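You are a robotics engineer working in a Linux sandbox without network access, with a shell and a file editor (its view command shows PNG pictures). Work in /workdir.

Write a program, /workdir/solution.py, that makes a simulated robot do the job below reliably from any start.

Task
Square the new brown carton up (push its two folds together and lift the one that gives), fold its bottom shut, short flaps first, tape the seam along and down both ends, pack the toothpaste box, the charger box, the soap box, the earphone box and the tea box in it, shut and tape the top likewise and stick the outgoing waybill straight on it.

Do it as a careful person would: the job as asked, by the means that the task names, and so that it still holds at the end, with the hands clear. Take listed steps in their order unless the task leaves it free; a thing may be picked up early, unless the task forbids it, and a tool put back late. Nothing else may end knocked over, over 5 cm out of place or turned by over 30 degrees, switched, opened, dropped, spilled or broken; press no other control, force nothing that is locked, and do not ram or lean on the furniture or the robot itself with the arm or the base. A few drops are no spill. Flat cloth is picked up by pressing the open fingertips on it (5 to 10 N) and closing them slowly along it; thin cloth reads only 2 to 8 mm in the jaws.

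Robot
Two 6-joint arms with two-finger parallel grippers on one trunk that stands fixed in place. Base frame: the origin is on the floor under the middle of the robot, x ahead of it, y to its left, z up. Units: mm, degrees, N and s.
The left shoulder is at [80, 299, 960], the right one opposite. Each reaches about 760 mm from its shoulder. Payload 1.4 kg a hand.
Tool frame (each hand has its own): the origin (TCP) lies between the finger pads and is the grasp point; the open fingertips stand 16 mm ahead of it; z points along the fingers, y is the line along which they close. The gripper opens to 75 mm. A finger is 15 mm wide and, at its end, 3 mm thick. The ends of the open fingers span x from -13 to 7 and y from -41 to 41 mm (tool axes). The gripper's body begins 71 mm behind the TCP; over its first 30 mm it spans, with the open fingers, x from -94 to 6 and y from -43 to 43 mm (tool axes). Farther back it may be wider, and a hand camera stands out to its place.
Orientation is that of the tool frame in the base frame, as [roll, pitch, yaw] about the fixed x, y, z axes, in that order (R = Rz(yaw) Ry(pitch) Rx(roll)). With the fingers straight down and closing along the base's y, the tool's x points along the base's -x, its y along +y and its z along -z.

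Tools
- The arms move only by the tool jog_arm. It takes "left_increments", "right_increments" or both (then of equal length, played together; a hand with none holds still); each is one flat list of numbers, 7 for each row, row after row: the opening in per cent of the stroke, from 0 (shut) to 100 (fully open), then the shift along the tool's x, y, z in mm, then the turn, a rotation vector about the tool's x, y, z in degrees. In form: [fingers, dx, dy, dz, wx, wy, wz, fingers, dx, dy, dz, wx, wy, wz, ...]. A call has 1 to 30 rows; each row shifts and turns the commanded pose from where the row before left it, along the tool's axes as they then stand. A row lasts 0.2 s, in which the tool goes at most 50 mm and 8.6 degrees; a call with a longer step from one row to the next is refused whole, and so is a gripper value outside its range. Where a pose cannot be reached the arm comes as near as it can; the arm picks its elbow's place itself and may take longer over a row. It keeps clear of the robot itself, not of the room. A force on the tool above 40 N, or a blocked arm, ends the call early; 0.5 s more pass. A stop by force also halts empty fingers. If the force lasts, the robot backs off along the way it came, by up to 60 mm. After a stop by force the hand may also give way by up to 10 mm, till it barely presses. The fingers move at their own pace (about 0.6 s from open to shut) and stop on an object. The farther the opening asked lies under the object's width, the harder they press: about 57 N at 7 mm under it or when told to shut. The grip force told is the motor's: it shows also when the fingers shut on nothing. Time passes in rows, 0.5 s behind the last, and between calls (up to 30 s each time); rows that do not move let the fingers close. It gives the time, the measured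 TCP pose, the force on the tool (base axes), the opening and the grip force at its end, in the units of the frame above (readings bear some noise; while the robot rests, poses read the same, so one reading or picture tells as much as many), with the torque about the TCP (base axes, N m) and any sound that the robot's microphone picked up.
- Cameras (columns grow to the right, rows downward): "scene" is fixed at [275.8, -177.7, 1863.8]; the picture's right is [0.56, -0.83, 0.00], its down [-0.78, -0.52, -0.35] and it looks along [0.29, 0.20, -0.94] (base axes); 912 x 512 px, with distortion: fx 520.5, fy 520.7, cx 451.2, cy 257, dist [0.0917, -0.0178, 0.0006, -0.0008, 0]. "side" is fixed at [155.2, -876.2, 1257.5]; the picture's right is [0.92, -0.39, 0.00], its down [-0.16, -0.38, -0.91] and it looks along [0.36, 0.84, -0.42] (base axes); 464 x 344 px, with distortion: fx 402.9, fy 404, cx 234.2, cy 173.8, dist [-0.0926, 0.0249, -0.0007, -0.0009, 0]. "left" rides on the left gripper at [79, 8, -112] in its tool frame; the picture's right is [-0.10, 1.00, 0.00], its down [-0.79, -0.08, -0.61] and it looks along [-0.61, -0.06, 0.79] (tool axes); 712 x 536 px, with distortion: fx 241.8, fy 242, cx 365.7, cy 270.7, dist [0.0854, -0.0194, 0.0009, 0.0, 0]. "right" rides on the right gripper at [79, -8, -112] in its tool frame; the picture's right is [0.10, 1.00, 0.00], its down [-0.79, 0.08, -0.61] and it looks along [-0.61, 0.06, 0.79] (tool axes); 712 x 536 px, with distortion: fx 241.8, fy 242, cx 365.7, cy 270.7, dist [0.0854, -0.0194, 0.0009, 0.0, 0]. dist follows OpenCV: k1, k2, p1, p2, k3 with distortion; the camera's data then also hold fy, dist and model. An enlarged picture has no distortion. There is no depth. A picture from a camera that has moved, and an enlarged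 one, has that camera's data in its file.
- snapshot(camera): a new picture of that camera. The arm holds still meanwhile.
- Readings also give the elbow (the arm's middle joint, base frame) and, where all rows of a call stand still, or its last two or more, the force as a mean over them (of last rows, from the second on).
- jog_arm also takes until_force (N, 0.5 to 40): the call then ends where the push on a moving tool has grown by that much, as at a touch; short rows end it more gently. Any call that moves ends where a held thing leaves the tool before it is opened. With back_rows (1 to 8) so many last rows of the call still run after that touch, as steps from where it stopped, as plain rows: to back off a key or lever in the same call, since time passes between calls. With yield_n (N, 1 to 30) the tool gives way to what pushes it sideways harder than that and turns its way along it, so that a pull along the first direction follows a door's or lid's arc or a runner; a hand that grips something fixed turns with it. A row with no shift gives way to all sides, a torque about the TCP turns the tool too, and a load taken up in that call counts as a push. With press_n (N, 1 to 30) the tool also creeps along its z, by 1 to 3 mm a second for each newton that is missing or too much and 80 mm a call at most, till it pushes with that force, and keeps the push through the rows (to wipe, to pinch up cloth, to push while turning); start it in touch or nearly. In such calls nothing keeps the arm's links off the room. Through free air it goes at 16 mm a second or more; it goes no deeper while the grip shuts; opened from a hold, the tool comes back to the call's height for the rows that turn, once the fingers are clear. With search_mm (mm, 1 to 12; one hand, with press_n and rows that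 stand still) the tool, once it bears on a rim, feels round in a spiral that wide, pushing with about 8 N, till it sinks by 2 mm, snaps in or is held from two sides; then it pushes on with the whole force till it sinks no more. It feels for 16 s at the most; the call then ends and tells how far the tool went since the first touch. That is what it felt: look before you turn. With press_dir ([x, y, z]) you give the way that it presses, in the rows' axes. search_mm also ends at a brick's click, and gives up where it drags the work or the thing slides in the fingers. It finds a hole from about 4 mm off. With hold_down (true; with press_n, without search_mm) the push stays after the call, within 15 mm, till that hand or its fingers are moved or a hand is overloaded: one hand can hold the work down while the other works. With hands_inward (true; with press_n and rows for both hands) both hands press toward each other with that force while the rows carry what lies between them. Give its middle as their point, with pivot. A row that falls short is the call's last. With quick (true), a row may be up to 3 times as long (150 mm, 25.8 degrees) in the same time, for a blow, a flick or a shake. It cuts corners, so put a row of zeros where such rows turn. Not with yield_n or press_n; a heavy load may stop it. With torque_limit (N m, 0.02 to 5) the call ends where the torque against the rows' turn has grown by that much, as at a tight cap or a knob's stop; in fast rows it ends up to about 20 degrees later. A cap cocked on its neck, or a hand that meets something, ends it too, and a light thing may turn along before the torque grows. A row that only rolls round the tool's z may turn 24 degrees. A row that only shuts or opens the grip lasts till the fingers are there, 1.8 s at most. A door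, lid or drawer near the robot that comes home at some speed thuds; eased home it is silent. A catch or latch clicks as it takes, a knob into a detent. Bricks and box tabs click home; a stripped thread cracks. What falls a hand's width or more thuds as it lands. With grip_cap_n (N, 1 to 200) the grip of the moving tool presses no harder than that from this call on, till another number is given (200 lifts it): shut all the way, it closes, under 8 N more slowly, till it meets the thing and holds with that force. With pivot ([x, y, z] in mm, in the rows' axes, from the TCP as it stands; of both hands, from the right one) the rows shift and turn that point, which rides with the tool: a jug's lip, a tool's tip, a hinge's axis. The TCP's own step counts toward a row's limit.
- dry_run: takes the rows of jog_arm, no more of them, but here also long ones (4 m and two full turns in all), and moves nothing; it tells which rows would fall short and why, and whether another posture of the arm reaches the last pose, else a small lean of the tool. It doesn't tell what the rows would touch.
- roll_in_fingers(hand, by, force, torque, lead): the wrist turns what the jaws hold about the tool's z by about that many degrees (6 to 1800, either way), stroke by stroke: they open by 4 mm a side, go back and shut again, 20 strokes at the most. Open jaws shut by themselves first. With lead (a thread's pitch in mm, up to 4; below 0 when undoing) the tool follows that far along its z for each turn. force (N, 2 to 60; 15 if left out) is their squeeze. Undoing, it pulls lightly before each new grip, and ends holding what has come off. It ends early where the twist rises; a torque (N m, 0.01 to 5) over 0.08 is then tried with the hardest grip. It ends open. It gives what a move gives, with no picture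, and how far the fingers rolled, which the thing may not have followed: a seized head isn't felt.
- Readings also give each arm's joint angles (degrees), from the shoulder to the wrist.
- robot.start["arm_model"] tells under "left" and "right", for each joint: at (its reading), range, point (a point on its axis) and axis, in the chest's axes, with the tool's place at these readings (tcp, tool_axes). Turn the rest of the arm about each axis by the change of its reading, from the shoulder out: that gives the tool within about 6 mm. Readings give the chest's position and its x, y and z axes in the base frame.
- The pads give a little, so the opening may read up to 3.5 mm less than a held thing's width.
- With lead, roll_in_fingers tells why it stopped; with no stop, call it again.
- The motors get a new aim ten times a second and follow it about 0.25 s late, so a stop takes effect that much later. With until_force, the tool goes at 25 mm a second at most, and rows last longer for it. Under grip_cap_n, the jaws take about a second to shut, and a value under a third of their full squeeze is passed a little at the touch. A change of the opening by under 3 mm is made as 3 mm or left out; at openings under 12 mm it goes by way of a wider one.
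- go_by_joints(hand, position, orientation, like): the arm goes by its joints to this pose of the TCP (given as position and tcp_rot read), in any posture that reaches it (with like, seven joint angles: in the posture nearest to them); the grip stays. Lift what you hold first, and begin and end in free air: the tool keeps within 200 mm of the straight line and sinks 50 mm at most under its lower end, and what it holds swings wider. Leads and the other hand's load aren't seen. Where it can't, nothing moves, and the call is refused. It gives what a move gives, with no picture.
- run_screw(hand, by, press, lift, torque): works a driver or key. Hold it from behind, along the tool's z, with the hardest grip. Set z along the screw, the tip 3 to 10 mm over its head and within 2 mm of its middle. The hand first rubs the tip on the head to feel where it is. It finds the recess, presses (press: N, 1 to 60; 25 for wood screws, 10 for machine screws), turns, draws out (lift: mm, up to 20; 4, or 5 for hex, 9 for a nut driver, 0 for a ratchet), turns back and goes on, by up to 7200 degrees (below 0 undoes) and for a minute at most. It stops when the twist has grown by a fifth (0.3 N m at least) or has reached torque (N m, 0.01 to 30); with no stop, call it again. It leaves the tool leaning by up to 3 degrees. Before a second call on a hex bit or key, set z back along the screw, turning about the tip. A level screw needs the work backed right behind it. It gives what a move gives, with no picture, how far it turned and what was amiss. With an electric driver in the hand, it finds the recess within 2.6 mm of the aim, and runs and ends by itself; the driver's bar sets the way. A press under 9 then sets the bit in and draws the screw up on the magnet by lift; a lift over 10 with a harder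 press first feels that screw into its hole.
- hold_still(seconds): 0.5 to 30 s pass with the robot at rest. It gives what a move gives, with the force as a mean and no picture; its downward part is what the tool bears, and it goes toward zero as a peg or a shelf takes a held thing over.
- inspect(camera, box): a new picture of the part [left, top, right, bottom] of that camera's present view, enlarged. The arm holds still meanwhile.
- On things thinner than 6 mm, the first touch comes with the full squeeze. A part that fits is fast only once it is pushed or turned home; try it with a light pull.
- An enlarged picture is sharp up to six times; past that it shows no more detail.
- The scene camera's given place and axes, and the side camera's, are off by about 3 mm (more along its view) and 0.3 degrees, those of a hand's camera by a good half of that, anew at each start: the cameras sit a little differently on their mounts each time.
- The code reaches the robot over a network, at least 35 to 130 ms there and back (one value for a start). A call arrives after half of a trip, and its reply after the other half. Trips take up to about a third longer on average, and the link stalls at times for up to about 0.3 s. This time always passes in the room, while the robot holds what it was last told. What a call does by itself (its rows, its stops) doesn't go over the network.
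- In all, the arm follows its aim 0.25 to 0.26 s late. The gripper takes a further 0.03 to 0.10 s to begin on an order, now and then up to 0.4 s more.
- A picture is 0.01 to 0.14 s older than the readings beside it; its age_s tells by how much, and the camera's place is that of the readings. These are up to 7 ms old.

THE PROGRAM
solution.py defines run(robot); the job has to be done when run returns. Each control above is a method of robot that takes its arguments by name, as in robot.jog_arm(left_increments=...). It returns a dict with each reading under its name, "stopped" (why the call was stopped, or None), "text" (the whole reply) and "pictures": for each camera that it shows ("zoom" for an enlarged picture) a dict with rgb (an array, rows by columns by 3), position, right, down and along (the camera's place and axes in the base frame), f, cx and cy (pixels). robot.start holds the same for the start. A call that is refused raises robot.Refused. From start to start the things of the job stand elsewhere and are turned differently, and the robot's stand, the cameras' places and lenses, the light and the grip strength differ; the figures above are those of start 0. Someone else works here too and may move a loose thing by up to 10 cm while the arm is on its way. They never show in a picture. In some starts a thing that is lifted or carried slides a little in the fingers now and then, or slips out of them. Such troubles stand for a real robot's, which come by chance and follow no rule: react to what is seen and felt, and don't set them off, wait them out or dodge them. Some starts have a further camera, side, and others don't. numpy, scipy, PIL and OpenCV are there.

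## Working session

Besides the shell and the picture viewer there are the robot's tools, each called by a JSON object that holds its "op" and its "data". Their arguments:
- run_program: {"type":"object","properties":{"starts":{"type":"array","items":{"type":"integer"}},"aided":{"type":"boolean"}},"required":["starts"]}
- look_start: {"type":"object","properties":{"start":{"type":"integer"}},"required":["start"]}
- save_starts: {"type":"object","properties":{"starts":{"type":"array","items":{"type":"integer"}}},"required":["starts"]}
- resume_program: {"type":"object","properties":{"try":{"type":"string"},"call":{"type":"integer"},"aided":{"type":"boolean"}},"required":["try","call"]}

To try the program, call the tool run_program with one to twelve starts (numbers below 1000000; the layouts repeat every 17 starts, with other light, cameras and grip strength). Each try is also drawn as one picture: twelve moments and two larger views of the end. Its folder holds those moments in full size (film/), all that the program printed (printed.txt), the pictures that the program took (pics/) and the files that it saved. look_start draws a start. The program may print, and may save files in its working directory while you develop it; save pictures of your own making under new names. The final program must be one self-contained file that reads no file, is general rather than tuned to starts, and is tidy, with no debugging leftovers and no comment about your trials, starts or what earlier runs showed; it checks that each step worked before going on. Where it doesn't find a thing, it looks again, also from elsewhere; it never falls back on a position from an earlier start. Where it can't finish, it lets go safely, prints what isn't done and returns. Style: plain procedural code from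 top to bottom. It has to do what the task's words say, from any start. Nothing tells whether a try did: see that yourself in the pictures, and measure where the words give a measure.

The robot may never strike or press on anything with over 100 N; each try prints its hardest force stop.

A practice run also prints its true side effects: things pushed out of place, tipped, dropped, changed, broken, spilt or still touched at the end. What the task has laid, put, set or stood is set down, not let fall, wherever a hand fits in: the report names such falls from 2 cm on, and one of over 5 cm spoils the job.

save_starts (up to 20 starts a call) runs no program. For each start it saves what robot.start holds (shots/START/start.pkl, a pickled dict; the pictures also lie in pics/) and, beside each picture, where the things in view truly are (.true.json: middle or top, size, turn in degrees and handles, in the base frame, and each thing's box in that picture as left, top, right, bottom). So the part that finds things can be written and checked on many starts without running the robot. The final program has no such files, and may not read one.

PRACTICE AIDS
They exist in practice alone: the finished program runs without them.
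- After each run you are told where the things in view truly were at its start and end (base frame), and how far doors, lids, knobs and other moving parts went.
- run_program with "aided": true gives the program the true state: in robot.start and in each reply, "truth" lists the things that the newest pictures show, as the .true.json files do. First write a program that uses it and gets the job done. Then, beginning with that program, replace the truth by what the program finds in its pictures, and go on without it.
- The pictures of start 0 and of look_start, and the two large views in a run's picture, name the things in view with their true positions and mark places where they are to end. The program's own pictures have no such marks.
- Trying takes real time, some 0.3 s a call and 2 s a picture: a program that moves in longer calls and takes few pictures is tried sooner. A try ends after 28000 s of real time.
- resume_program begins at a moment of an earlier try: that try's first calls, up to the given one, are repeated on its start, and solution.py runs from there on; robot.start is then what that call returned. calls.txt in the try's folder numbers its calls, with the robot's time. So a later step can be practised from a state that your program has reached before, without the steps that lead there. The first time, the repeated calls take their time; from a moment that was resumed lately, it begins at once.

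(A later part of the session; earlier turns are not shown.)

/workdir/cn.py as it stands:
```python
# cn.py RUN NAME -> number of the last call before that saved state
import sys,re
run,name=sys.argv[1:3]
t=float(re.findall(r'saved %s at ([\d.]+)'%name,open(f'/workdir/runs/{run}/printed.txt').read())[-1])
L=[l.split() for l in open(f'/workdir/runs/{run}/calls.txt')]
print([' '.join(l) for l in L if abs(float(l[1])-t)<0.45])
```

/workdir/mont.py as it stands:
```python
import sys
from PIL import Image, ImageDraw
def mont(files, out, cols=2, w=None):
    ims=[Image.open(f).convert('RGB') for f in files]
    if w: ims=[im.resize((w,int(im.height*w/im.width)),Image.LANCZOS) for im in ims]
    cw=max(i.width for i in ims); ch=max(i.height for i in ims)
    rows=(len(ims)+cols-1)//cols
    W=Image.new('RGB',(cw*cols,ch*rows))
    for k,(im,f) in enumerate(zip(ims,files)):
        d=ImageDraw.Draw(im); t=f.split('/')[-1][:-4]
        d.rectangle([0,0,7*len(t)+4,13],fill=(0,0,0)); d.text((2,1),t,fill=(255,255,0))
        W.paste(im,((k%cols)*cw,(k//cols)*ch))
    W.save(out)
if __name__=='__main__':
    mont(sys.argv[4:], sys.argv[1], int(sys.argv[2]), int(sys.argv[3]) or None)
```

```bash
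cd /workdir; cat src/c_carton.py src/c_room.py src/i_pick.py dev/aid.py
```

```text
# ---------------------------------------------------------------- the carton's model
# Its frame lies in its middle: x along the long walls, z towards the end that is being worked on.
# Walls and flaps are numbered short +x, short -x, long +y, long -y; flaps 4 to 7 are at the other end.

TABLE = 750.0
LENGTH, WIDTH, BOARD, FLAP = 220.0, 150.0, 3.5, 75.5
HALF_HEIGHT = (47.0, 47.0, 50.5, 50.5)
HALF_SPAN = (WIDTH / 2, WIDTH / 2, LENGTH / 2, LENGTH / 2)
LID = 54.0


def carton(T, corner=90.0, flaps=np.zeros(8)):
    return dict(pose=T, corner=corner, flaps=np.array(flaps, float))


def wall_frame(k, corner=90.0):
    """In the middle of a wall's inner face: x along the wall, y outward."""
    half_turn = pose(np.zeros(3), rot(Z, 180 * (k % 2)))
    if k < 2:
        return half_turn @ pose(LENGTH / 2 * X, rot(Z, corner - 180))
    return half_turn @ pose(rot(Z, corner) @ X * WIDTH / 2)


def flap_frame(k, fold, corner=90.0):
    """In the middle of a flap's crease, on its inner face: x along the crease, y outward, z to its edge."""
    end = pose(np.zeros(3), rot(Y, 180 * (k // 4)))
    return wall_frame(k % 4, corner) @ end @ pose(HALF_HEIGHT[k % 4] * Z, rot(X, fold))


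def panels(box):
    """The four walls and eight flaps, as blocks."""
    found = []
    for k in range(4):
        T = box['pose'] @ wall_frame(k, box['corner'])
        found.append((xf(T, Y * BOARD / 2), T[:3, :3], np.array([HALF_SPAN[k], BOARD / 2, HALF_HEIGHT[k]])))
    for k in range(8):
        T = box['pose'] @ flap_frame(k, box['flaps'][k], box['corner'])
        found.append((xf(T, [0, BOARD / 2, FLAP / 2]), T[:3, :3], np.array([HALF_SPAN[k % 4] - 2.5, BOARD / 2, FLAP / 2])))
    return found


CUBE = np.array([[i, j, k] for i in (-1, 1) for j in (-1, 1) for k in (-1, 1)], float)


def corners(blocks):
    return np.array([middle + (CUBE * half) @ turn.T for middle, turn, half in blocks])


def set_down(box, spot, turn, lift=0.0):
    """The carton turned thus, with its middle over the spot and its lowest point `lift` over the table."""
    lowest = corners(panels({**box, 'pose': pose(np.zeros(3), turn)}))[..., 2].min()
    return {**box, 'pose': pose([spot[0], spot[1], TABLE + lift - lowest], turn)}


def on_face(frame, turn, at, fingers_apart=0.0):
    """The tool pose with this rotation whose fingertips rest on a panel's outer face, at its point (x, z)."""
    tips = np.array([[x, y * (fingers_apart / 2 + 3), 0] for x in (-7.5, 7.5) for y in (-1, 1)]) @ turn.T
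    return placed(xf(frame, [at[0], BOARD - (tips @ frame[:3, 1]).min(), at[1]]), turn, TIP)


# ---------------------------------------------------------------- the room

# A thing's parts: where they lie in its frame, their length, width and top, and their colour beside the table's.
SHAPES = {
    'toothpaste box': [dict(at=(0, 0), size=(145, 40, 34), colour=(-0.42, 0.06, -0.1))],
    'charger box': [dict(at=(0, 0), size=(75, 52, 34), colour=(0.14, 0.08, 0.25))],
    'soap box': [dict(at=(0, 0), size=(80, 52, 30), colour=(0.56, 0.24, -0.25))],
    'earphone box': [dict(at=(0, 0), size=(72, 50, 28), colour=(0.14, 0.09, -0.95))],
    'tea box': [dict(at=(0, 0), size=(68, 50, 40), colour=(-0.25, -0.28, -0.25))],
    'gun': [dict(at=(0, 0), size=(130, 22, 43), colour=(-0.22, 0.46, -0.4)),
            dict(at=(124.5, 27.4), size=(108, 108, 52), colour=(0.58, -0.5, -0.25), round=True),
            dict(at=(124.5, 27.4), size=(76, 76, 54), colour=(-0.2, 0.45, -0.35), round=True)],
    'feeder': [dict(at=(0, 0), size=(105, 118, 75), colour=(0.1, 0.17, -0.95)),
               dict(at=(-36, 0), size=(94, 60, 75), colour=(0.14, 0.08, 0.2))],
}
GUN_HEAD = dict(at=(160, -18), size=(168, 60, 52))
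BOXES = [name for name in SHAPES if name.endswith('box')]
WEIGHTS = {'gun': (3.3, (115, 10, 23)), **{name: (0.7, (0, 0, 17)) for name in BOXES}}
THINGS = {}
PARKED = {hand: pose([200, 300 * SIDE[hand], 1010], lean()) for hand in HANDS}
ROOM = [block([21, 0, 798], 0, [300, 900, 100]), block([6, 0, 813], 0, [300, 900, 100]), block([-50, 0, 1300], 0, [70, 70, 900]),
        block([60, 300, 920], 0, [100, 100, 160]), block([60, -300, 920], 0, [100, 100, 160]),
        block([700, 0, TABLE - 50], 0, [1100, 3000, 100])]
ANYTHING = block([700, 0, TABLE], 0, [1100, 3000, 156])


def bulk(name, T):
    """The blocks that a thing fills when it lies at T."""
    parts = SHAPES[name][:2] + [GUN_HEAD] * (name == 'gun')
    return [(xf(T, [*part['at'], part['size'][2] / 2]), T[:3, :3], np.array(part['size']) / 2) for part in parts]


def surroundings(*but):
    """Everything that an arm has to keep clear of, but for the things named."""
    blocks = ROOM + STATE['walls'] + [part for name, T in THINGS.items() if name not in but for part in bulk(name, T)]
    return blocks if 'carton' in but else blocks + panels(STATE['carton'])


def apart(blocks, others):
    """How far upright blocks stay from other ones, seen from above; below zero where they overlap."""
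    gaps = [1e3]
    for middle, turn, half in blocks:
        for other_middle, other_turn, other_half in others:
            ways = np.r_[turn.T[:2], other_turn.T[:2]]
            gaps.append((np.abs(ways @ (middle - other_middle)) - np.abs(ways @ turn) @ half - np.abs(ways @ other_turn) @ other_half).max())
    return min(gaps)


def room_for(blocks):
    return apart(blocks, [part for name, T in THINGS.items() for part in bulk(name, T)])


def choose(what, options, scores):
    best = int(np.argmax(scores))
    print(what, round(scores[best]), options[best] if np.ndim(options[best]) < 2 else (options[best][:3, 3].round(), round(heading(options[best][:3, 0]))))
    if scores[best] < -2:
        fail(f'no room to {what}')
    return options[best]


def park(hand, opening=None):
    travel(hand, PARKED[hand], surroundings(), opening)


def bring(poses, opening):
    """Takes both hands to their poses, first the one whose place is the freer."""
    first, second = sorted(poses, key=lambda hand: -clearance(hand, solve(hand, poses[hand]), [], 40, None, other_arm(hand))[0])
    if clearance(first, solve(first, poses[first]), [], 40, None, other_arm(first))[0] < 15:
        park(second)
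    for hand in (first, second):
        travel(hand, poses[hand], surroundings(), opening[hand] if isinstance(opening, dict) else opening)
    settle(*poses)


# ---------------------------------------------------------------- picking and placing

def find_near(name, views, reach):
    """Looks for a thing round its known place. Tells how far it has moved, or None if it is not seen."""
    old = THINGS[name]
    yaw = heading(old[:3, 0])
    score, T = search(name, views, old[:2, 3], (reach, reach), yaw + np.arange(-40, 41, 8) if name in ('gun', 'feeder') else yaw + np.arange(-90, 90, 9))
    print('  near', name, round(score, 2), (T[:2, 3] - old[:2, 3]).round(), round(wrap(heading(T[:3, 0]) - yaw)))
    if score < 0.3:
        return None
    THINGS[name] = sharpen(SHAPES[name], T, views)
    return np.linalg.norm(THINGS[name][:2, 3] - old[:2, 3]) + abs(wrap(heading(THINGS[name][:3, 0]) - yaw))


def find_thing(name, hand):
    """Finds a thing exactly with a hand's camera, looking again from elsewhere while it is not seen."""
    views = []
    for choice in range(4):
        middle = corners(bulk(name, THINGS[name])).mean((0, 1))
        views += look_from(hand, middle, (260, 300, 340), surroundings(), choice)
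        if find_near(name, views + [look('scene')] * (choice > 0), 130 + 40 * choice) is not None:
            return
    fail(f'the {name} is not to be seen')


def held_balls(name, grip):
    """Balls, in the tool's frame, that fill a thing held thus."""
    balls = []
    for middle, _, half in bulk(name, np.eye(4)):
        radius = min(half[1], half[2]) + 2
        counts = np.ceil(half[:2] / radius).astype(int)
        xs, ys = (np.linspace(-1, 1, count) * max(side - radius, 0) for count, side in zip(counts, half))
        balls += [(*xf(inv(grip), middle + [x, y, 0]), radius) for x in xs for y in ys]
    return np.array(balls)


def pick(hand, name, best_grip, opening=100):
    """Takes a thing by the grip that suits where it lies, and lifts it. Gives that grip, in the thing's frame."""
    width = SHAPES[name][0]['size'][1]
    for _ in range(4):
        find_thing(name, hand)
        grip = best_grip()
        travel(hand, shift(z=85) @ THINGS[name] @ grip, surroundings(), opening)
        known = THINGS[name]
        if (find_near(name, [look(hand), look('scene')], 130) or 0) > 25:
            continue
        THINGS[name] = known
        follow(15, **{hand: shift(z=45) @ known @ grip})
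        settle(hand)
        follow(10, **{hand: known @ grip})
        settle(hand)
        fingers(5, **{hand: 0})
        print('  gap', finger_gap(hand), off_aim(hand).round(1))
        if abs(finger_gap(hand) + 1.5 - width) < 5:
            weight, centre = WEIGHTS[name]
            ARM[hand].update(held=held_balls(name, grip), weight=[(weight * Z, xf(inv(grip), centre))])
            del THINGS[name]
            follow(12, **{hand: shift(z=70) @ known @ grip})
            return grip
        fingers(4, **{hand: opening})
        follow(15, **{hand: shift(z=85) @ known @ grip})
    fail(f'the {name} cannot be gripped')


def let_go(hand, opening):
    ARM[hand].update(held=None, weight=[], point=TIP, trim=np.zeros(6))
    send({hand: [command(hand, ARM[hand]['q'])] * 2})
    fingers(4, **{hand: opening})


def put(hand, name, T, grip):
    """Sets the held thing down on the table at T."""
    travel(hand, shift(z=45) @ T @ grip, surroundings())
    settle(hand)
    follow(8, **{hand: T @ grip})
    let_go(hand, 90)
    THINGS[name] = T
    follow(15, **{hand: shift(z=85) @ T @ grip})
from lib import *
import lib, pickle, time
from PIL import Image
np.set_printoptions(precision=1,suppress=True,linewidth=170)
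ERR16={'left':np.array([0.02,0.13,0.12,-0.37,-0.12,-0.43,-2.,0.09,-0.53]),'right':np.array([0.43,0.36,-0.42,0.25,0.94,-1.0,0.32,0.8,0.])}
TR={}
def truths(cams=('scene','side')):
    seen={}
    for c in cams:
        try: seen.update({t['name']:t for t in STATE['robot'].snapshot(camera=c)['truth']})
        except STATE['robot'].Refused: pass
    TR.update(seen);return seen
def true_carton():
    """in the frame whose z points to the bottom end (or the top, once STATE['flipped']), x towards the left wall"""
    t=truths();n='new brown carton';get=lambda s:t.get((n+' '+s).strip())
    sides=['left','right','back','front']
    P=[get('left wall'),get('right wall'),get('back wall'),get('')]+[get(f'{s} {e} flap') for e in('bottom','top') for s in sides]
    old=STATE.get('true flaps',np.zeros(8));fl=np.array([p['now'] if p else o for p,o in zip(P[4:],old)]);STATE['true flaps']=fl
    th=P[0]['now'] if P[0] else P[1]['now'] if P[1] else 180-P[2]['now'] if P[2] else STATE.get('true corner',90.);STATE['true corner']=th
    # x to the left wall, z to the bottom: y points from the back wall to the front wall
    order=[0,1,3,2];P=[P[4*j+i] for j in range(3) for i in order];fl=fl[[0,1,3,2,4,5,7,6]]
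    C=np.array([b[0] for b in panels(carton(np.eye(4),th,fl))]);k=[i for i,p in enumerate(P) if p]
    A=C[k];B=np.array([P[i]['centre'] for i in k])
    R=Rotation.align_vectors(B-B.mean(0),A-A.mean(0))[0].as_matrix();T=pose(B.mean(0)-R@A.mean(0),R)
    if STATE.get('flipped'):T=T@pose([0,0,0],rot(X,180));th=180-th;fl=fl[[5,4,7,6,1,0,3,2]]
    return carton(T,th,fl)
def report(tag):
    b=true_carton();T=b['pose']
    print(tag,'th',round(b['corner'],1),T[:3,3].round().astype(int),'az %.0f'%heading(T[:3,0]),'xz %.0f'%(100*T[2,0]),'Z',(T[:3,2]*100).round().astype(int),'fl',b['flaps'].round().astype(int),*[off_aim(h).round().astype(int) for h in HANDS],'give',*[int(np.linalg.norm(ARM[h]['sent'][:3,3]-reading(h)[:3,3])) for h in HANDS],*STATE['heard']);STATE['heard'].clear()
    return b
def fake_find():
    b=report('seen');T=b['pose'];az=heading(T[:3,0]);R=rot(Z,-az)@T[:3,:3]
    a=np.degrees(np.arctan2(R[2,1],R[1,1]));STATE['carton']=set_down(b,T[:2,3],rot(Z,az)@rot(X,90*round(a/90)));return STATE['carton']
def hook():
    lib.report=report
def save(name='state'):
    STATE.pop('last views',None)
    for v in STATE['whole'].values():v.pop('tint',None)
    pickle.dump((ARM,THINGS,{k:v for k,v in STATE.items() if k not in('robot','reply')}),open(name+'.pkl','wb'));print('saved',name,'at',STATE['reply']['clock'])
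def restore(robot,path):
    begin(robot);hook();a,t,s=pickle.load(open('/workdir/runs/'+path+'.pkl','rb'));ARM.update(a);THINGS.update(t);STATE.update(s)
def _proj(c,P):
    q=(np.atleast_2d(P)-c['position'])@np.array([c['right'],c['down'],c['along']]).T
    return q[:,:2]/q[:,2:]*c['f']+[c['cx'],c['cy']]
def shots(name,P,r=200,cams=('side',)):
    for cam in cams:
        c=STATE.setdefault('cams',{}).get(cam)
        if c is None:c=STATE['cams'][cam]=STATE['robot'].snapshot(camera=cam)['pictures'][cam]
        u=_proj(c,P)[0];k=r*c['f']/np.linalg.norm(np.array(P)-c['position']);H,W=c['rgb'].shape[:2]
        p=STATE['robot'].inspect(camera=cam,box=[int(v) for v in(max(0,u[0]-k),max(0,u[1]-k),min(W,u[0]+k),min(H,u[1]+k))])['pictures']['zoom']
        Image.fromarray(p['rgb']).save(f'{name}_{cam}.png')
def check_things():
    tr=truths();o=[]
    for n,T in THINGS.items():
        k={'gun':'blue tape gun','feeder':'outgoing waybill'}.get(n,n);at={'gun':[93.9,16.4,0],'feeder':[-36,0,0]}.get(n,[0,0,0])
        if k in tr:o+=[n[:5],np.r_[(xf(T,at)-tr[k]['centre'])[:2],wrap(heading(T[:,0])-tr[k]['yaw']-90*(n=='feeder'),180)].round().astype(int)]
    print(*o)
def check_gun(grip):
    g=truths(('scene','side','right')).get('blue tape gun');G=where('right')@inv(grip)
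    if g:print('   gun true-model (gun axes)',G[:3,:3].T@(g['centre']-xf(G,[93.9,16.4,29])),g.get('tilt'))
def snap(name,cam):
    Image.fromarray(STATE['robot'].snapshot(camera=cam)['pictures'][cam]['rgb']).save(name+'.png')
```

```bash
cd /workdir; python3 mont.py view/m.png 2 700 runs/066_start9/a_scene.png runs/066_start9/b_scene.png; python3 cn.py 066_start9 state; tail -30 runs/066_start9/printed.txt
```

```text
['392 504.4 s jog_arm', '393 504.5 s snapshot', '394 504.6 s snapshot', '395 504.8 s inspect']
123 -56 48 0 0 -> [124.   6. -59.] tilt 48 F [ 4. -3. -6.] [-0.  -0.3  0. ] c [-8. -0.  0.]
123 -56 42 0 0 -> [123.   5. -57.] tilt 42 F [ 6. -3. -4.] [ 0.  -0.2 -0. ] c [-9.  0.  0.]
123 -56 36 0 0 -> [124.   6. -57.] tilt 36 F [ 6. -4. -4.] [ 0.  -0.2 -0. ] c [-10.   0.   0.]
123 -56 30 0 0 -> [123.   7. -56.] tilt 30 F [ 4. -2. -4.] [ 0.  -0.2 -0. ] c [-15.   1.   0.] heard: snap
123 -56 24 0 0 -> [125.   6. -55.] tilt 24 F [ 4. -3. -5.] [-0.  -0.2  0. ] c [-22.   1.   0.]
123 -56 18 0 0 -> [126.   5. -55.] tilt 17 F [ 8. -5. -3.] [ 0.1 -0.2 -0.1] c [-29.   0.   0.]
130 -56 25 0 0 -> [126.   6. -58.] tilt 25 F [-9.  4. -4.] [ 0.1 -0.2  0.1] c [-29.   0.   0.]
145 -56 25 0 0 -> [144.   4. -55.] tilt 25 F [-8.  5. -4.] [-0.  -0.3  0.1] c [-29.   0.   0.]
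165 -56 25 0 0 -> [164.   5. -53.] tilt 25 F [-5.  2. -8.] [-0.1 -0.3  0. ] c [-29.   0.   0.]
saved state at 504.4
```

View /workdir/view/m.png

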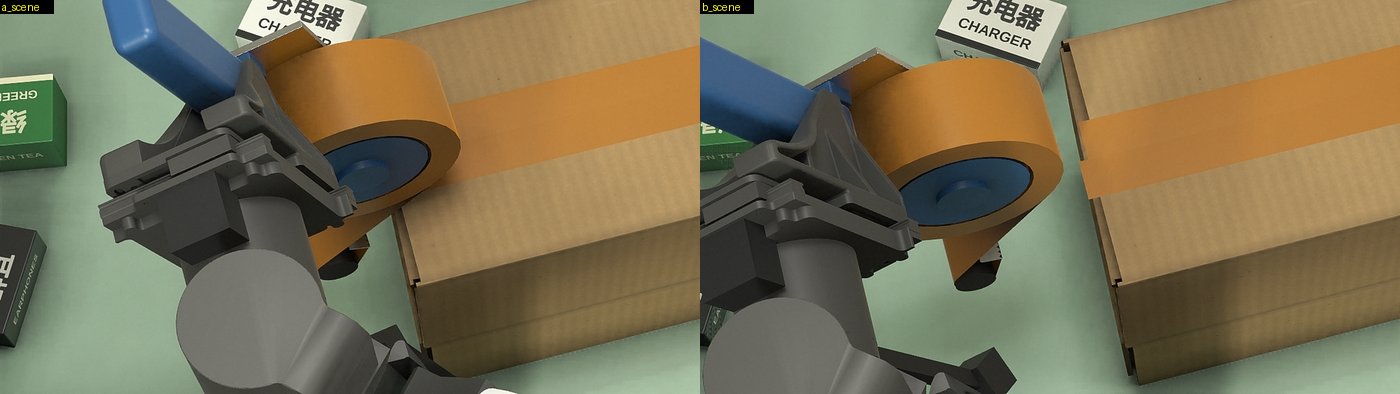

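```bash
cd /workdir; cat src/d_see.py src/e_find.py
```

```text
# ---------------------------------------------------------------- pictures

CAMERA_AT = np.array([79.0, 0, -112])
TABLE_GREEN = np.array([-0.19, -0.17])
SIGHT = unit(np.array([-0.26, 0, 1]))


def take_view(camera, picture):
    place = pose(picture['position'], np.array([picture['right'], picture['down'], picture['along']]).T)
    lens = np.array([[picture['f'], 0, picture['cx']], [0, picture.get('fy', picture['f']), picture['cy']], [0, 0, 1]])
    view = dict(camera=camera, rgb=picture['rgb'], lens=lens, dist=np.array(picture.get('dist', np.zeros(5)), float), place=place,
                arms=[as_obstacle(hand, joints(hand), finger_gap(hand), ARM[hand]['held']) for hand in HANDS if hand != camera])
    if camera in HANDS:
        view.update(q=joints(camera), gap=finger_gap(camera), place=inv(reading(camera)) @ place)
    return view


def look(camera, point=None, radius=200):
    """A new picture; enlarged about a point, if one is given."""
    robot, whole = STATE['robot'], STATE['whole'].get(camera)
    if camera in HANDS:
        wait(0.6)
    if point is not None and whole is not None:
        whole = {**whole, 'q': joints(camera)} if camera in HANDS else whole
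        size = np.array(whole['rgb'].shape[1::-1])
        half = radius * whole['lens'][0, 0] / np.linalg.norm(view_pose(whole)[:3, 3] - point) * size / size[1]
        middle = np.clip(project(whole, point)[0], half, size - half)
        if (half < size / 2).all():
            box = np.r_[middle - half, middle + half].astype(int).tolist()
            return take_view(camera, note(robot.inspect(camera=camera, box=box))['pictures']['zoom'])
    STATE['whole'][camera] = take_view(camera, note(robot.snapshot(camera=camera))['pictures'][camera])
    return STATE['whole'][camera]


def view_pose(view):
    if view['camera'] in HANDS:
        return tool_pose(view['camera'], view['q']) @ pose(ARM[view['camera']]['errors'][9:]) @ view['place']
    error = STATE['scene error']
    return pose(view['place'][:3, 3] + error[:3], from_vector(error[3:]) @ view['place'][:3, :3])


def project(view, points):
    """The pixels at which points are seen; far outside the picture for those that lie beside or behind the camera."""
    x, y, z = xf(inv(view_pose(view)), np.reshape(points, (-1, 3))).T
    ahead = z > 0.5 * np.hypot(x, y)
    x, y = x / np.where(ahead, z, 1e9), y / np.where(ahead, z, 1e9)
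    r, (k1, k2, p1, p2, _) = x * x + y * y, view['dist']
    grow = 1 + k1 * r + k2 * r * r
    flat = np.c_[x * grow + 2 * p1 * x * y + p2 * (r + 2 * x * x), y * grow + 2 * p2 * x * y + p1 * (r + 2 * y * y), np.ones(len(x))]
    return np.where(ahead[:, None], flat @ view['lens'][:2].T, -1e4)


def sight_lines(view, pixels):
    """The directions, in the camera's axes, in which these pixels look."""
    if len(pixels) == 0:
        return np.zeros((0, 3))
    flat = cv2.undistortPoints(np.array(pixels, float).reshape(-1, 1, 2), view['lens'], view['dist'])[:, 0]
    return unit(np.c_[flat, np.ones(len(flat))])


def on_plane(view, pixels, height):
    T = view_pose(view)
    rays = sight_lines(view, pixels) @ T[:3, :3].T
    return T[:3, 3] + rays * (height - T[2, 3]) / np.minimum(rays[:, 2:], -1e-3)


def sample(view, image, points, outside=0):
    """What an image that goes with this view shows at points in space, laid out in rows and columns."""
    pixels = project(view, points).reshape(points.shape[:2] + (2,)).astype('f4')
    return cv2.remap(image.astype('f4'), pixels, None, cv2.INTER_LINEAR, borderValue=(outside,) * 3)


def grid(frame, xs, ys):
    return xf(frame, np.stack(np.meshgrid(xs, ys, [0.0], indexing='ij'), -1)[:, :, 0])


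def tint(view):
    """For each pixel, how much redder, bluer and brighter it is than the table, as logarithms."""
    if 'tint' not in view:
        red, green, blue = np.log(cv2.GaussianBlur(view['rgb'].astype('f4'), (0, 0), 0.8) + 4).transpose(2, 0, 1)
        colour = np.dstack([red - green, blue - green, green])
        if view['camera'] not in STATE['table colour']:
            seen = sample(view, colour, grid(shift(z=TABLE), np.arange(330, 620, 6), np.arange(-500, 500, 6))).reshape(-1, 3)
            seen = seen[(seen[:, 2] > 3.9) & (np.abs(seen[:, :2] - TABLE_GREEN).max(1) < 0.14)]
            alike = (np.abs(seen[::8, None, :2] - seen[:, :2]).max(2) < 0.025)
            STATE['table colour'][view['camera']] = np.median(seen[alike[np.argmax(alike.sum(1))]], 0)
        view['tint'] = (colour - STATE['table colour'][view['camera']]).transpose(2, 0, 1)
    return view['tint']


def is_table(view, within=0.11):
    red, blue, light = tint(view)
    return (np.hypot(red, blue) < within) & (light > -1.1)


def is_brown(view):
    red, blue, light = tint(view)
    return (red > 0.18) & (blue < -0.08) & (np.abs(red - blue - 0.58) < 0.25) & (light > -1.6)


def grow(mask, by):
    """Widens a mask by so many pixels, or narrows it."""
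    disc = cv2.getStructuringElement(cv2.MORPH_ELLIPSE, (2 * abs(by) + 1,) * 2)
    return (cv2.dilate if by > 0 else cv2.erode)(mask.astype('u1'), disc) > 0


def patches(mask, least):
    """The connected parts of a mask that have at least so many pixels, the largest first."""
    _, labels, stats, _ = cv2.connectedComponentsWithStats(mask.astype('u1'), connectivity=4)
    return [labels == k for k in 1 + np.argsort(-stats[1:, 4]) if stats[k, 4] >= least]


def outline(view, inside, thing, most=160):
    """Sight lines along the border of `inside`, where it runs between the thing and the bare table."""
    border = grow(inside, 1) & ~grow(inside, -1) & grow(grow(is_table(view), -1), 4) & grow(thing, 3)
    pixels = np.argwhere(border)[:, ::-1]
    return view, sight_lines(view, np.random.default_rng(0).permutation(pixels)[:most])


def ray_gaps(outlines, blocks):
    """By how much each sight line misses the blocks; below zero, how deep it runs through them."""
    places = [view_pose(view) for view, _ in outlines]
    origins = np.concatenate([np.tile(T[:3, 3], (len(lines), 1)) for T, (_, lines) in zip(places, outlines)])
    rays = np.concatenate([lines @ T[:3, :3].T for T, (_, lines) in zip(places, outlines)])
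    middles, turns, halves = map(np.array, zip(*blocks))
    along, one, two = rays @ turns, [1, 2, 0], [2, 0, 1]
    reach = halves[:, None, one] * np.abs(along[..., two]) + halves[:, None, two] * np.abs(along[..., one])
    gaps = np.abs(np.cross((origins - middles[:, None]) @ turns, along)) - reach
    return (gaps / np.sqrt(np.maximum(1 - along ** 2, 1e-6))).max(2).min(0)


def fit(gaps, guess, leeway, scales=(12, 4, 1.5)):
    """The values near the guess that make the gaps small, outliers aside, and the gaps that remain."""
    guess, leeway = np.array(guess, float), np.array(leeway, float)

    def errors(change, scale):
        miss = gaps(guess + change * leeway) / scale
        return np.r_[np.sign(miss) * np.sqrt(np.log1p(miss ** 2)) / 3, change]

    change = np.zeros(len(guess))
    for scale in scales:
        change = least_squares(errors, change, args=(scale,), ftol=1e-3, xtol=1e-3, max_nfev=15).x
    return guess + change * leeway, gaps(guess + change * leeway)


def viewpoints(hand, target, distances, blocks):
    """Hand poses, and their postures, that show the target from these distances."""
    turns = [lean(towards, tilt, towards - yaw) for towards in range(-180, 180, 30) for tilt in range(0, 61, 15)
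             for yaw in range(-90, 91, 30) if tilt or not towards]
    poses = np.array([placed(target - distance * turn @ SIGHT, turn, CAMERA_AT) for turn in turns for distance in distances])
    poses = poses[(margin(posture(hand, poses)) > 10) & (poses[:, 0] @ np.r_[CAMERA_AT, 1] > min(target[0] - 90, 230))]
    if len(poses):
        poses = poses[clearance(hand, posture(hand, poses), blocks, 75, ARM[hand]['held'], other_arm(hand)) > 30]
    return poses, posture(hand, poses)


# ---------------------------------------------------------------- finding the things

def flat_carton(x, y, seam):
    return set_down(carton(np.eye(4), 2.0), (x, y), rot(Z, seam) @ rot(X, -90))


def carton_outline(view, box, leeway):
    """The outline of the brown patches that lie where the carton is expected."""
    expected = np.zeros(view['rgb'].shape[:2], 'u1')
    for middle, turn, half in panels(box):
        pixels = project(view, middle + (CUBE * (half + leeway)) @ turn.T)
        if (pixels[:, 0] > -1e4).all():
            cv2.fillConvexPoly(expected, cv2.convexHull(pixels.astype('i4')), 1)
    return outline(view, tint(view)[0] - tint(view)[1] > 0.28, is_brown(view) & (expected > 0))


def spot_flat_carton(view):
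    """Where the large brown sheet lies, and the heading of its length."""
    points = grid(shift(z=TABLE + 8), np.arange(100, 800, 4), np.arange(-450, 450, 4))
    brown = grow(grow(grow(sample(view, is_brown(view), points) > 0.5, 2), -14), 12)
    for patch in patches(brown, 2500)[:1]:
        (x, y), (a, b), angle = cv2.minAreaRect(points[patch][:, :2].astype('f4'))
        spot = [x, y, (angle + 45) % 90 + 45]
        seen = [carton_outline(view, flat_carton(*spot), 50)]
        spot, gaps = fit(lambda p: ray_gaps(seen, panels(flat_carton(*p))), spot, [50, 50, 10], (25, 8, 3))
        if (np.abs(gaps) < 4).sum() > 70:
            return spot
    return None


def seam_heading(box):
    return heading(box['pose'][:3, 0])


def find_carton(flaps=(), corner=1.0, leeway=25, cameras=('scene',)):
    """Corrects the carton's place, its corner angle and these flaps from its outline. Tells how far it has moved."""
    box, flaps = STATE['carton'], list(flaps)
    tilt = rot(Z, -seam_heading(box)) @ box['pose'][:3, :3]

    def model(values):
        folds = box['flaps'].copy()
        folds[flaps] = values[4:]
        return set_down(carton(np.eye(4), values[3], folds), values[:2], rot(Z, values[2]) @ tilt)

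    guess = np.r_[box['pose'][:2, 3], seam_heading(box), box['corner'], box['flaps'][flaps]]
    views = [look(camera, box['pose'][:3, 3] if camera == 'scene' else None, 280) for camera in cameras]
    seen = [carton_outline(view, box, leeway + 25) for view in views]
    values, gaps = fit(lambda p: ray_gaps(seen, panels(model(p))), guess,
                       np.r_[leeway, leeway, leeway / 3, corner, [20] * len(flaps)], (20, 7, 2.5))
    print('  found', values.round(1), len(gaps), np.mean(np.abs(gaps) < 3).round(2))
    STATE['carton'], STATE['last views'] = model(values), views
    return np.linalg.norm(values[:2] - guess[:2]) + 2 * abs(values[2] - guess[2])


def carton_moved():
    """Tells whether the carton's outline has left its known place; if so, finds it again with the arms away."""
    box = STATE['carton']
    seen = carton_outline(look('scene', box['pose'][:3, 3], 280), box, 110)
    if len(seen[1]) < 25 or np.mean(np.abs(ray_gaps([seen], panels(box))) < 6) > 0.6:
        return False
    for hand in HANDS:
        follow(**{hand: shift(z=40) @ ARM[hand]['aim']})
        park(hand)
    find_carton(leeway=110)
    return True


def unhidden(view, points):
    """How much a view counts at each point: nothing where an arm is in the way, little where it looks askew."""
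    T = view_pose(view)
    rays = unit(points - T[:3, 3])
    clear = np.ones(view['rgb'].shape[:2], 'u1')
    for middles, radii in view['arms']:
        sizes = (radii + 10) * view['lens'][0, 0] / np.linalg.norm(middles - T[:3, 3], axis=1)
        for pixel, size in zip(project(view, middles).astype(int).tolist(), sizes):
            cv2.circle(clear, pixel, int(size), 0, -1)
    weight = sample(view, clear, points) * rays[..., 2] ** 4
    if view['camera'] in HANDS:
        x, y, z = np.moveaxis(rays @ (T @ inv(view['place']))[:3, :3], -1, 0)
        between = (np.abs(y) < (view['gap'] / 2 - 6) / 160 * np.hypot(x, z)) & (x > -1.3 * z)
        weight *= (x > -0.55 * z) | (np.abs(y) > (view['gap'] / 2 + 24) / 72 * np.abs(x)) | between
    else:
        weight *= points[..., 0] > 190
    return weight


def likeness(views, points, colour):
    """How much the views agree that this colour is seen at each point."""
    total, weights = 0, 0.05
    for view in views:
        weight = unhidden(view, points)
        seen = cv2.GaussianBlur(sample(view, tint(view).transpose(1, 2, 0), points), (0, 0), 1.2)
        spread = np.array([0.07, 0.06, 0.45]) + 0.3 * np.abs(colour)
        total, weights = total + weight * np.exp(-(((seen - colour) / spread) ** 2).sum(2) / 2), weights + weight
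    return total / weights


def covers(part, points, margin=0):
    x, y = np.moveaxis(np.abs(points[..., :2] - part['at']), -1, 0)
    length, width = np.array(part['size'][:2]) / 2 + margin
    return np.hypot(x, y) < length if part.get('round') else (x < length) & (y < width)


def search(name, views, middle, reach, yaws=range(-90, 90, 10)):
    """Where a thing's colours are seen best with bare table round them, and how well."""
    parts, span = SHAPES[name], 4 * (max(abs(part['at'][0]) + part['size'][0] // 2 for part in SHAPES[name]) // 4 + 7)
    xs, ys = (np.arange(m - r - span, m + r + span, 4.0) for m, r in zip(middle, reach))
    maps = [likeness(views, grid(shift(z=TABLE + part['size'][2]), xs, ys), part['colour']) for part in parts]
    maps.append(likeness(views, grid(shift(z=TABLE + 15), xs, ys), np.zeros(3)))
    best, inner = (-1, None), int(span // 4)
    for yaw in yaws:
        local = grid(pose(np.zeros(3), rot(Z, -yaw)), *[np.arange(-span, span + 1, 4)] * 2)
        masks = [covers(part, local, -4) & ~np.any([covers(top, local) for top in parts[k + 1:]] + [local[..., 2] > 0], 0)
                 for k, part in enumerate(parts)]
        masks.append(np.any([covers(part, local, 24) for part in parts], 0) & ~np.any([covers(part, local, 8) for part in parts], 0))
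        means = [cv2.filter2D(image, -1, mask / mask.sum())[inner:-inner, inner:-inner] for image, mask in zip(maps, masks)]
        score = np.prod(np.maximum(means, 0), 0) ** (1 / len(means))
        i, j = np.unravel_index(np.argmax(score), score.shape)
        if score[i, j] > best[0]:
            best = score[i, j], pose([xs[i + inner], ys[j + inner], TABLE], rot(Z, yaw))
    return best


def rim(part):
    """Points along the edge of a part's top, and the directions that lead outward there."""
    length, width, height = part['size']
    if part.get('round'):
        outward = np.array([rot(Z, angle) @ X for angle in range(0, 360, 10)])
        points = outward * length / 2
    else:
        sides = [(s * X, Y, length, width) for s in (-1, 1)] + [(s * Y, X, width, length) for s in (-1, 1)]
        outward = np.repeat([side[0] for side in sides], 12, 0)
        points = np.array([out * far / 2 + t * along * wide for out, along, far, wide in sides for t in np.linspace(-0.44, 0.44, 12)])
    return points + [*part['at'], height], outward


def sharpen(parts, T, views):
    """Shifts and turns a pose until the edges of the parts' tops lie on the edges in the pictures."""
    points, outward = map(np.concatenate, zip(*map(rim, parts)))
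    weights = [unhidden(view, xf(T, points)[None]) for view in views]
    for step, turn in ((2.5, 3), (1.2, 1.5), (0.5, 0.6)):
        tries = [T @ pose([step * x, step * y, 0], rot(Z, turn * w)) for x in range(-3, 4) for y in range(-3, 4) for w in range(-3, 4)]
        sides = [np.array([xf(M, points + s * (0.7 + 0.7 * step) * outward) for M in tries]) for s in (-1, 1)]
        score = 0
        for view, weight in zip(views, weights):
            if weight.mean() > 0.3 * max(map(np.mean, weights)):
                inside, outside = (sample(view, tint(view).transpose(1, 2, 0), side) for side in sides)
                score = score + (np.tanh(np.linalg.norm((inside - outside) * [3, 3, 1], axis=2)) * weight).sum(1)
        T = tries[int(np.argmax(score))]
    return T


def unknown_things(near):
    """What the arms keep clear of while they do not know what stands on the table."""
    return ROOM + [ANYTHING, block([near + 500, 0, TABLE], 0, [500, 3000, 560]),
                   block([500, 650, 1000], 0, [1500, 300, 1000]), block([100, 500, 1021], 0, [300, 110, 50])]


def calibrate(views, spot):
    """Finds the errors of the arms and of the scene camera with which all views agree on the flat carton."""
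    def gaps(values):
        STATE['scene error'], ARM['left']['errors'], ARM['right']['errors'] = np.split(values[3:], [6, 18])
        return ray_gaps(seen, panels(flat_carton(*values[:3])))

    start = np.r_[spot, np.zeros(30)]
    leeway = np.r_[30, 30, 5, [3] * 3, [0.3] * 3, ([1.0] * 6 + [2.5] * 3 + [2, 2, 3]) * 2]
    seen = [carton_outline(view, flat_carton(*spot), 45) for view in views]
    values, left = fit(gaps, start, leeway, (25, 8, 3, 1.5))
    if np.median(np.abs(left)) > 3:
        fail('the cameras do not agree on where the carton lies')
    for hand in HANDS:
        ARM[hand]['aim'] = tool_pose(hand, ARM[hand]['q'])
    return values[:3]


def find_room(views):
    """Finds the table's front edge, the wall with the door on the left, and the card that stands behind the carton."""
    xs, ys = np.arange(100, 1100, 4), np.arange(-500, 700, 4)
    points = grid(shift(z=TABLE), xs, ys)
    bare = likeness(views, points, np.zeros(3)) > 0.3
    front = xs[np.argmax(bare.sum(1) > 40)]
    left = ys[::-1][np.argmax(bare[(xs > front) & (xs < front + 600)].sum(0)[::-1] > 25)]
    STATE.update(front=front, left=left)
    STATE['walls'] = [block([500, left + 150, 1000], 0, [1500, 300, 1000]), block([front - 130, left, 1021], 0, [260, 120, 50])]
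    x, y = STATE['carton']['pose'][:2, 3]
    solid = grow(grow(~bare & (points[..., 0] > x + 200) & (np.abs(points[..., 1] - y) < 420), -12), 12)
    foot = np.c_[xs[np.argmax(solid, 0)], ys][solid.any(0)]
    near, slope = np.median(foot[np.abs(foot[:, 1] - y) < 100, 0]), 0
    (near, slope), gaps = fit(lambda p: foot[:, 0] - p[0] - p[1] * (foot[:, 1] - y), [near, slope], [100, 0.3], (20, 6))
    foot = foot[np.abs(gaps) < 15]
    card = pose(np.r_[(foot[0] + foot[-1]) / 2, TABLE], rot(Z, -np.degrees(np.arctan(slope))) @ rot(Y, 30))
    STATE['walls'].append((xf(card, [50, 0, 170]), card[:3, :3], np.array([50, np.linalg.norm(foot[-1] - foot[0]) / 2 + 10, 170])))


def tour(hand, middle, blocks):
    """Pictures of the flat carton from postures that differ as much as they can."""
    poses, q = viewpoints(hand, middle, (280, 330, 400), blocks)
    chosen = [int(np.argmax(margin(q)))]
    for _ in range(6):
        chosen.append(int(np.argmax(np.linalg.norm((q[:, None] - q[chosen]) * [2, 1.5, 1.5, 1, 1, 0.6], axis=2).min(1))))
    views = []
    for k in sorted(chosen, key=lambda k: q[k, 5]):
        travel(hand, poses[k], blocks)
        views.append(look(hand))
    return views


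def look_from(hand, target, distances, blocks, choice=0):
    """A picture of the target from as straight above as the arm easily gets, or from a lesser choice of place."""
    poses, q = viewpoints(hand, target, distances, blocks)
    if len(poses) == 0:
        return []
    steep = -(poses[:, :3, :3] @ SIGHT)[:, 2]
    order = np.argsort(np.abs(q - ARM[hand]['q']).max(1) / 300 - steep - np.minimum(margin(q), 25) / 200)
    travel(hand, poses[order[7 * choice % len(order)]], blocks)
    return [look(hand)]


def look_round(views):
    """Adds pictures from the hands of those parts of the table that the arms hid from the scene camera."""
    x = STATE['carton']['pose'][0, 3]
    points = grid(shift(z=TABLE + 35), np.arange(STATE['front'] - 20, x + 260, 10), np.arange(-540, STATE['left'] - 30, 10))
    tried = np.zeros(points.shape[:2], bool)
    for _ in range(7):
        unseen = (np.max([unhidden(view, points) for view in views], 0) < 0.5) & ~tried
        depth = cv2.distanceTransform(np.pad(unseen, 1).astype('u1'), cv2.DIST_L2, 3)[1:-1, 1:-1]
        if depth.max() < 2.9:
            break
        target = points.reshape(-1, 3)[np.argmax(depth)]
        tried |= np.linalg.norm(points - target, axis=2) < 50
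        views += look_from(HANDS[int(target[1] < 0)], target, (340, 290), ROOM + STATE['walls'] + [ANYTHING])


def survey():
    """Calibrates arms and cameras on the flat carton, and finds everything on the table."""
    for hand in HANDS:
        travel(hand, PARKED[hand], unknown_things(330), 100)
    for _ in range(3):
        whole = look('scene')
        spot = spot_flat_carton(whole)
        if spot is not None:
            break
    else:
        fail('the flat carton is not to be seen')
    blocks, middle = unknown_things(spot[0]), np.r_[spot[:2], TABLE]
    close, wide = [look('scene', middle, 240)], [whole]
    for hand in HANDS:
        close += tour(hand, middle, blocks)
        travel(hand, PARKED[hand], blocks)
    STATE['carton'] = flat_carton(*calibrate(close, spot))
    find_room(wide + close)
    look_round(wide)
    find_room(wide + close)
    for name in SHAPES:
        score, T = search(name, wide, (500, 0), (340, 660))
        print(name, round(score, 2))
        if score > 0.25:
            THINGS[name] = sharpen(SHAPES[name], T, wide)
    for hand in HANDS:
        park(hand)
    STATE['views'] = close, wide
```

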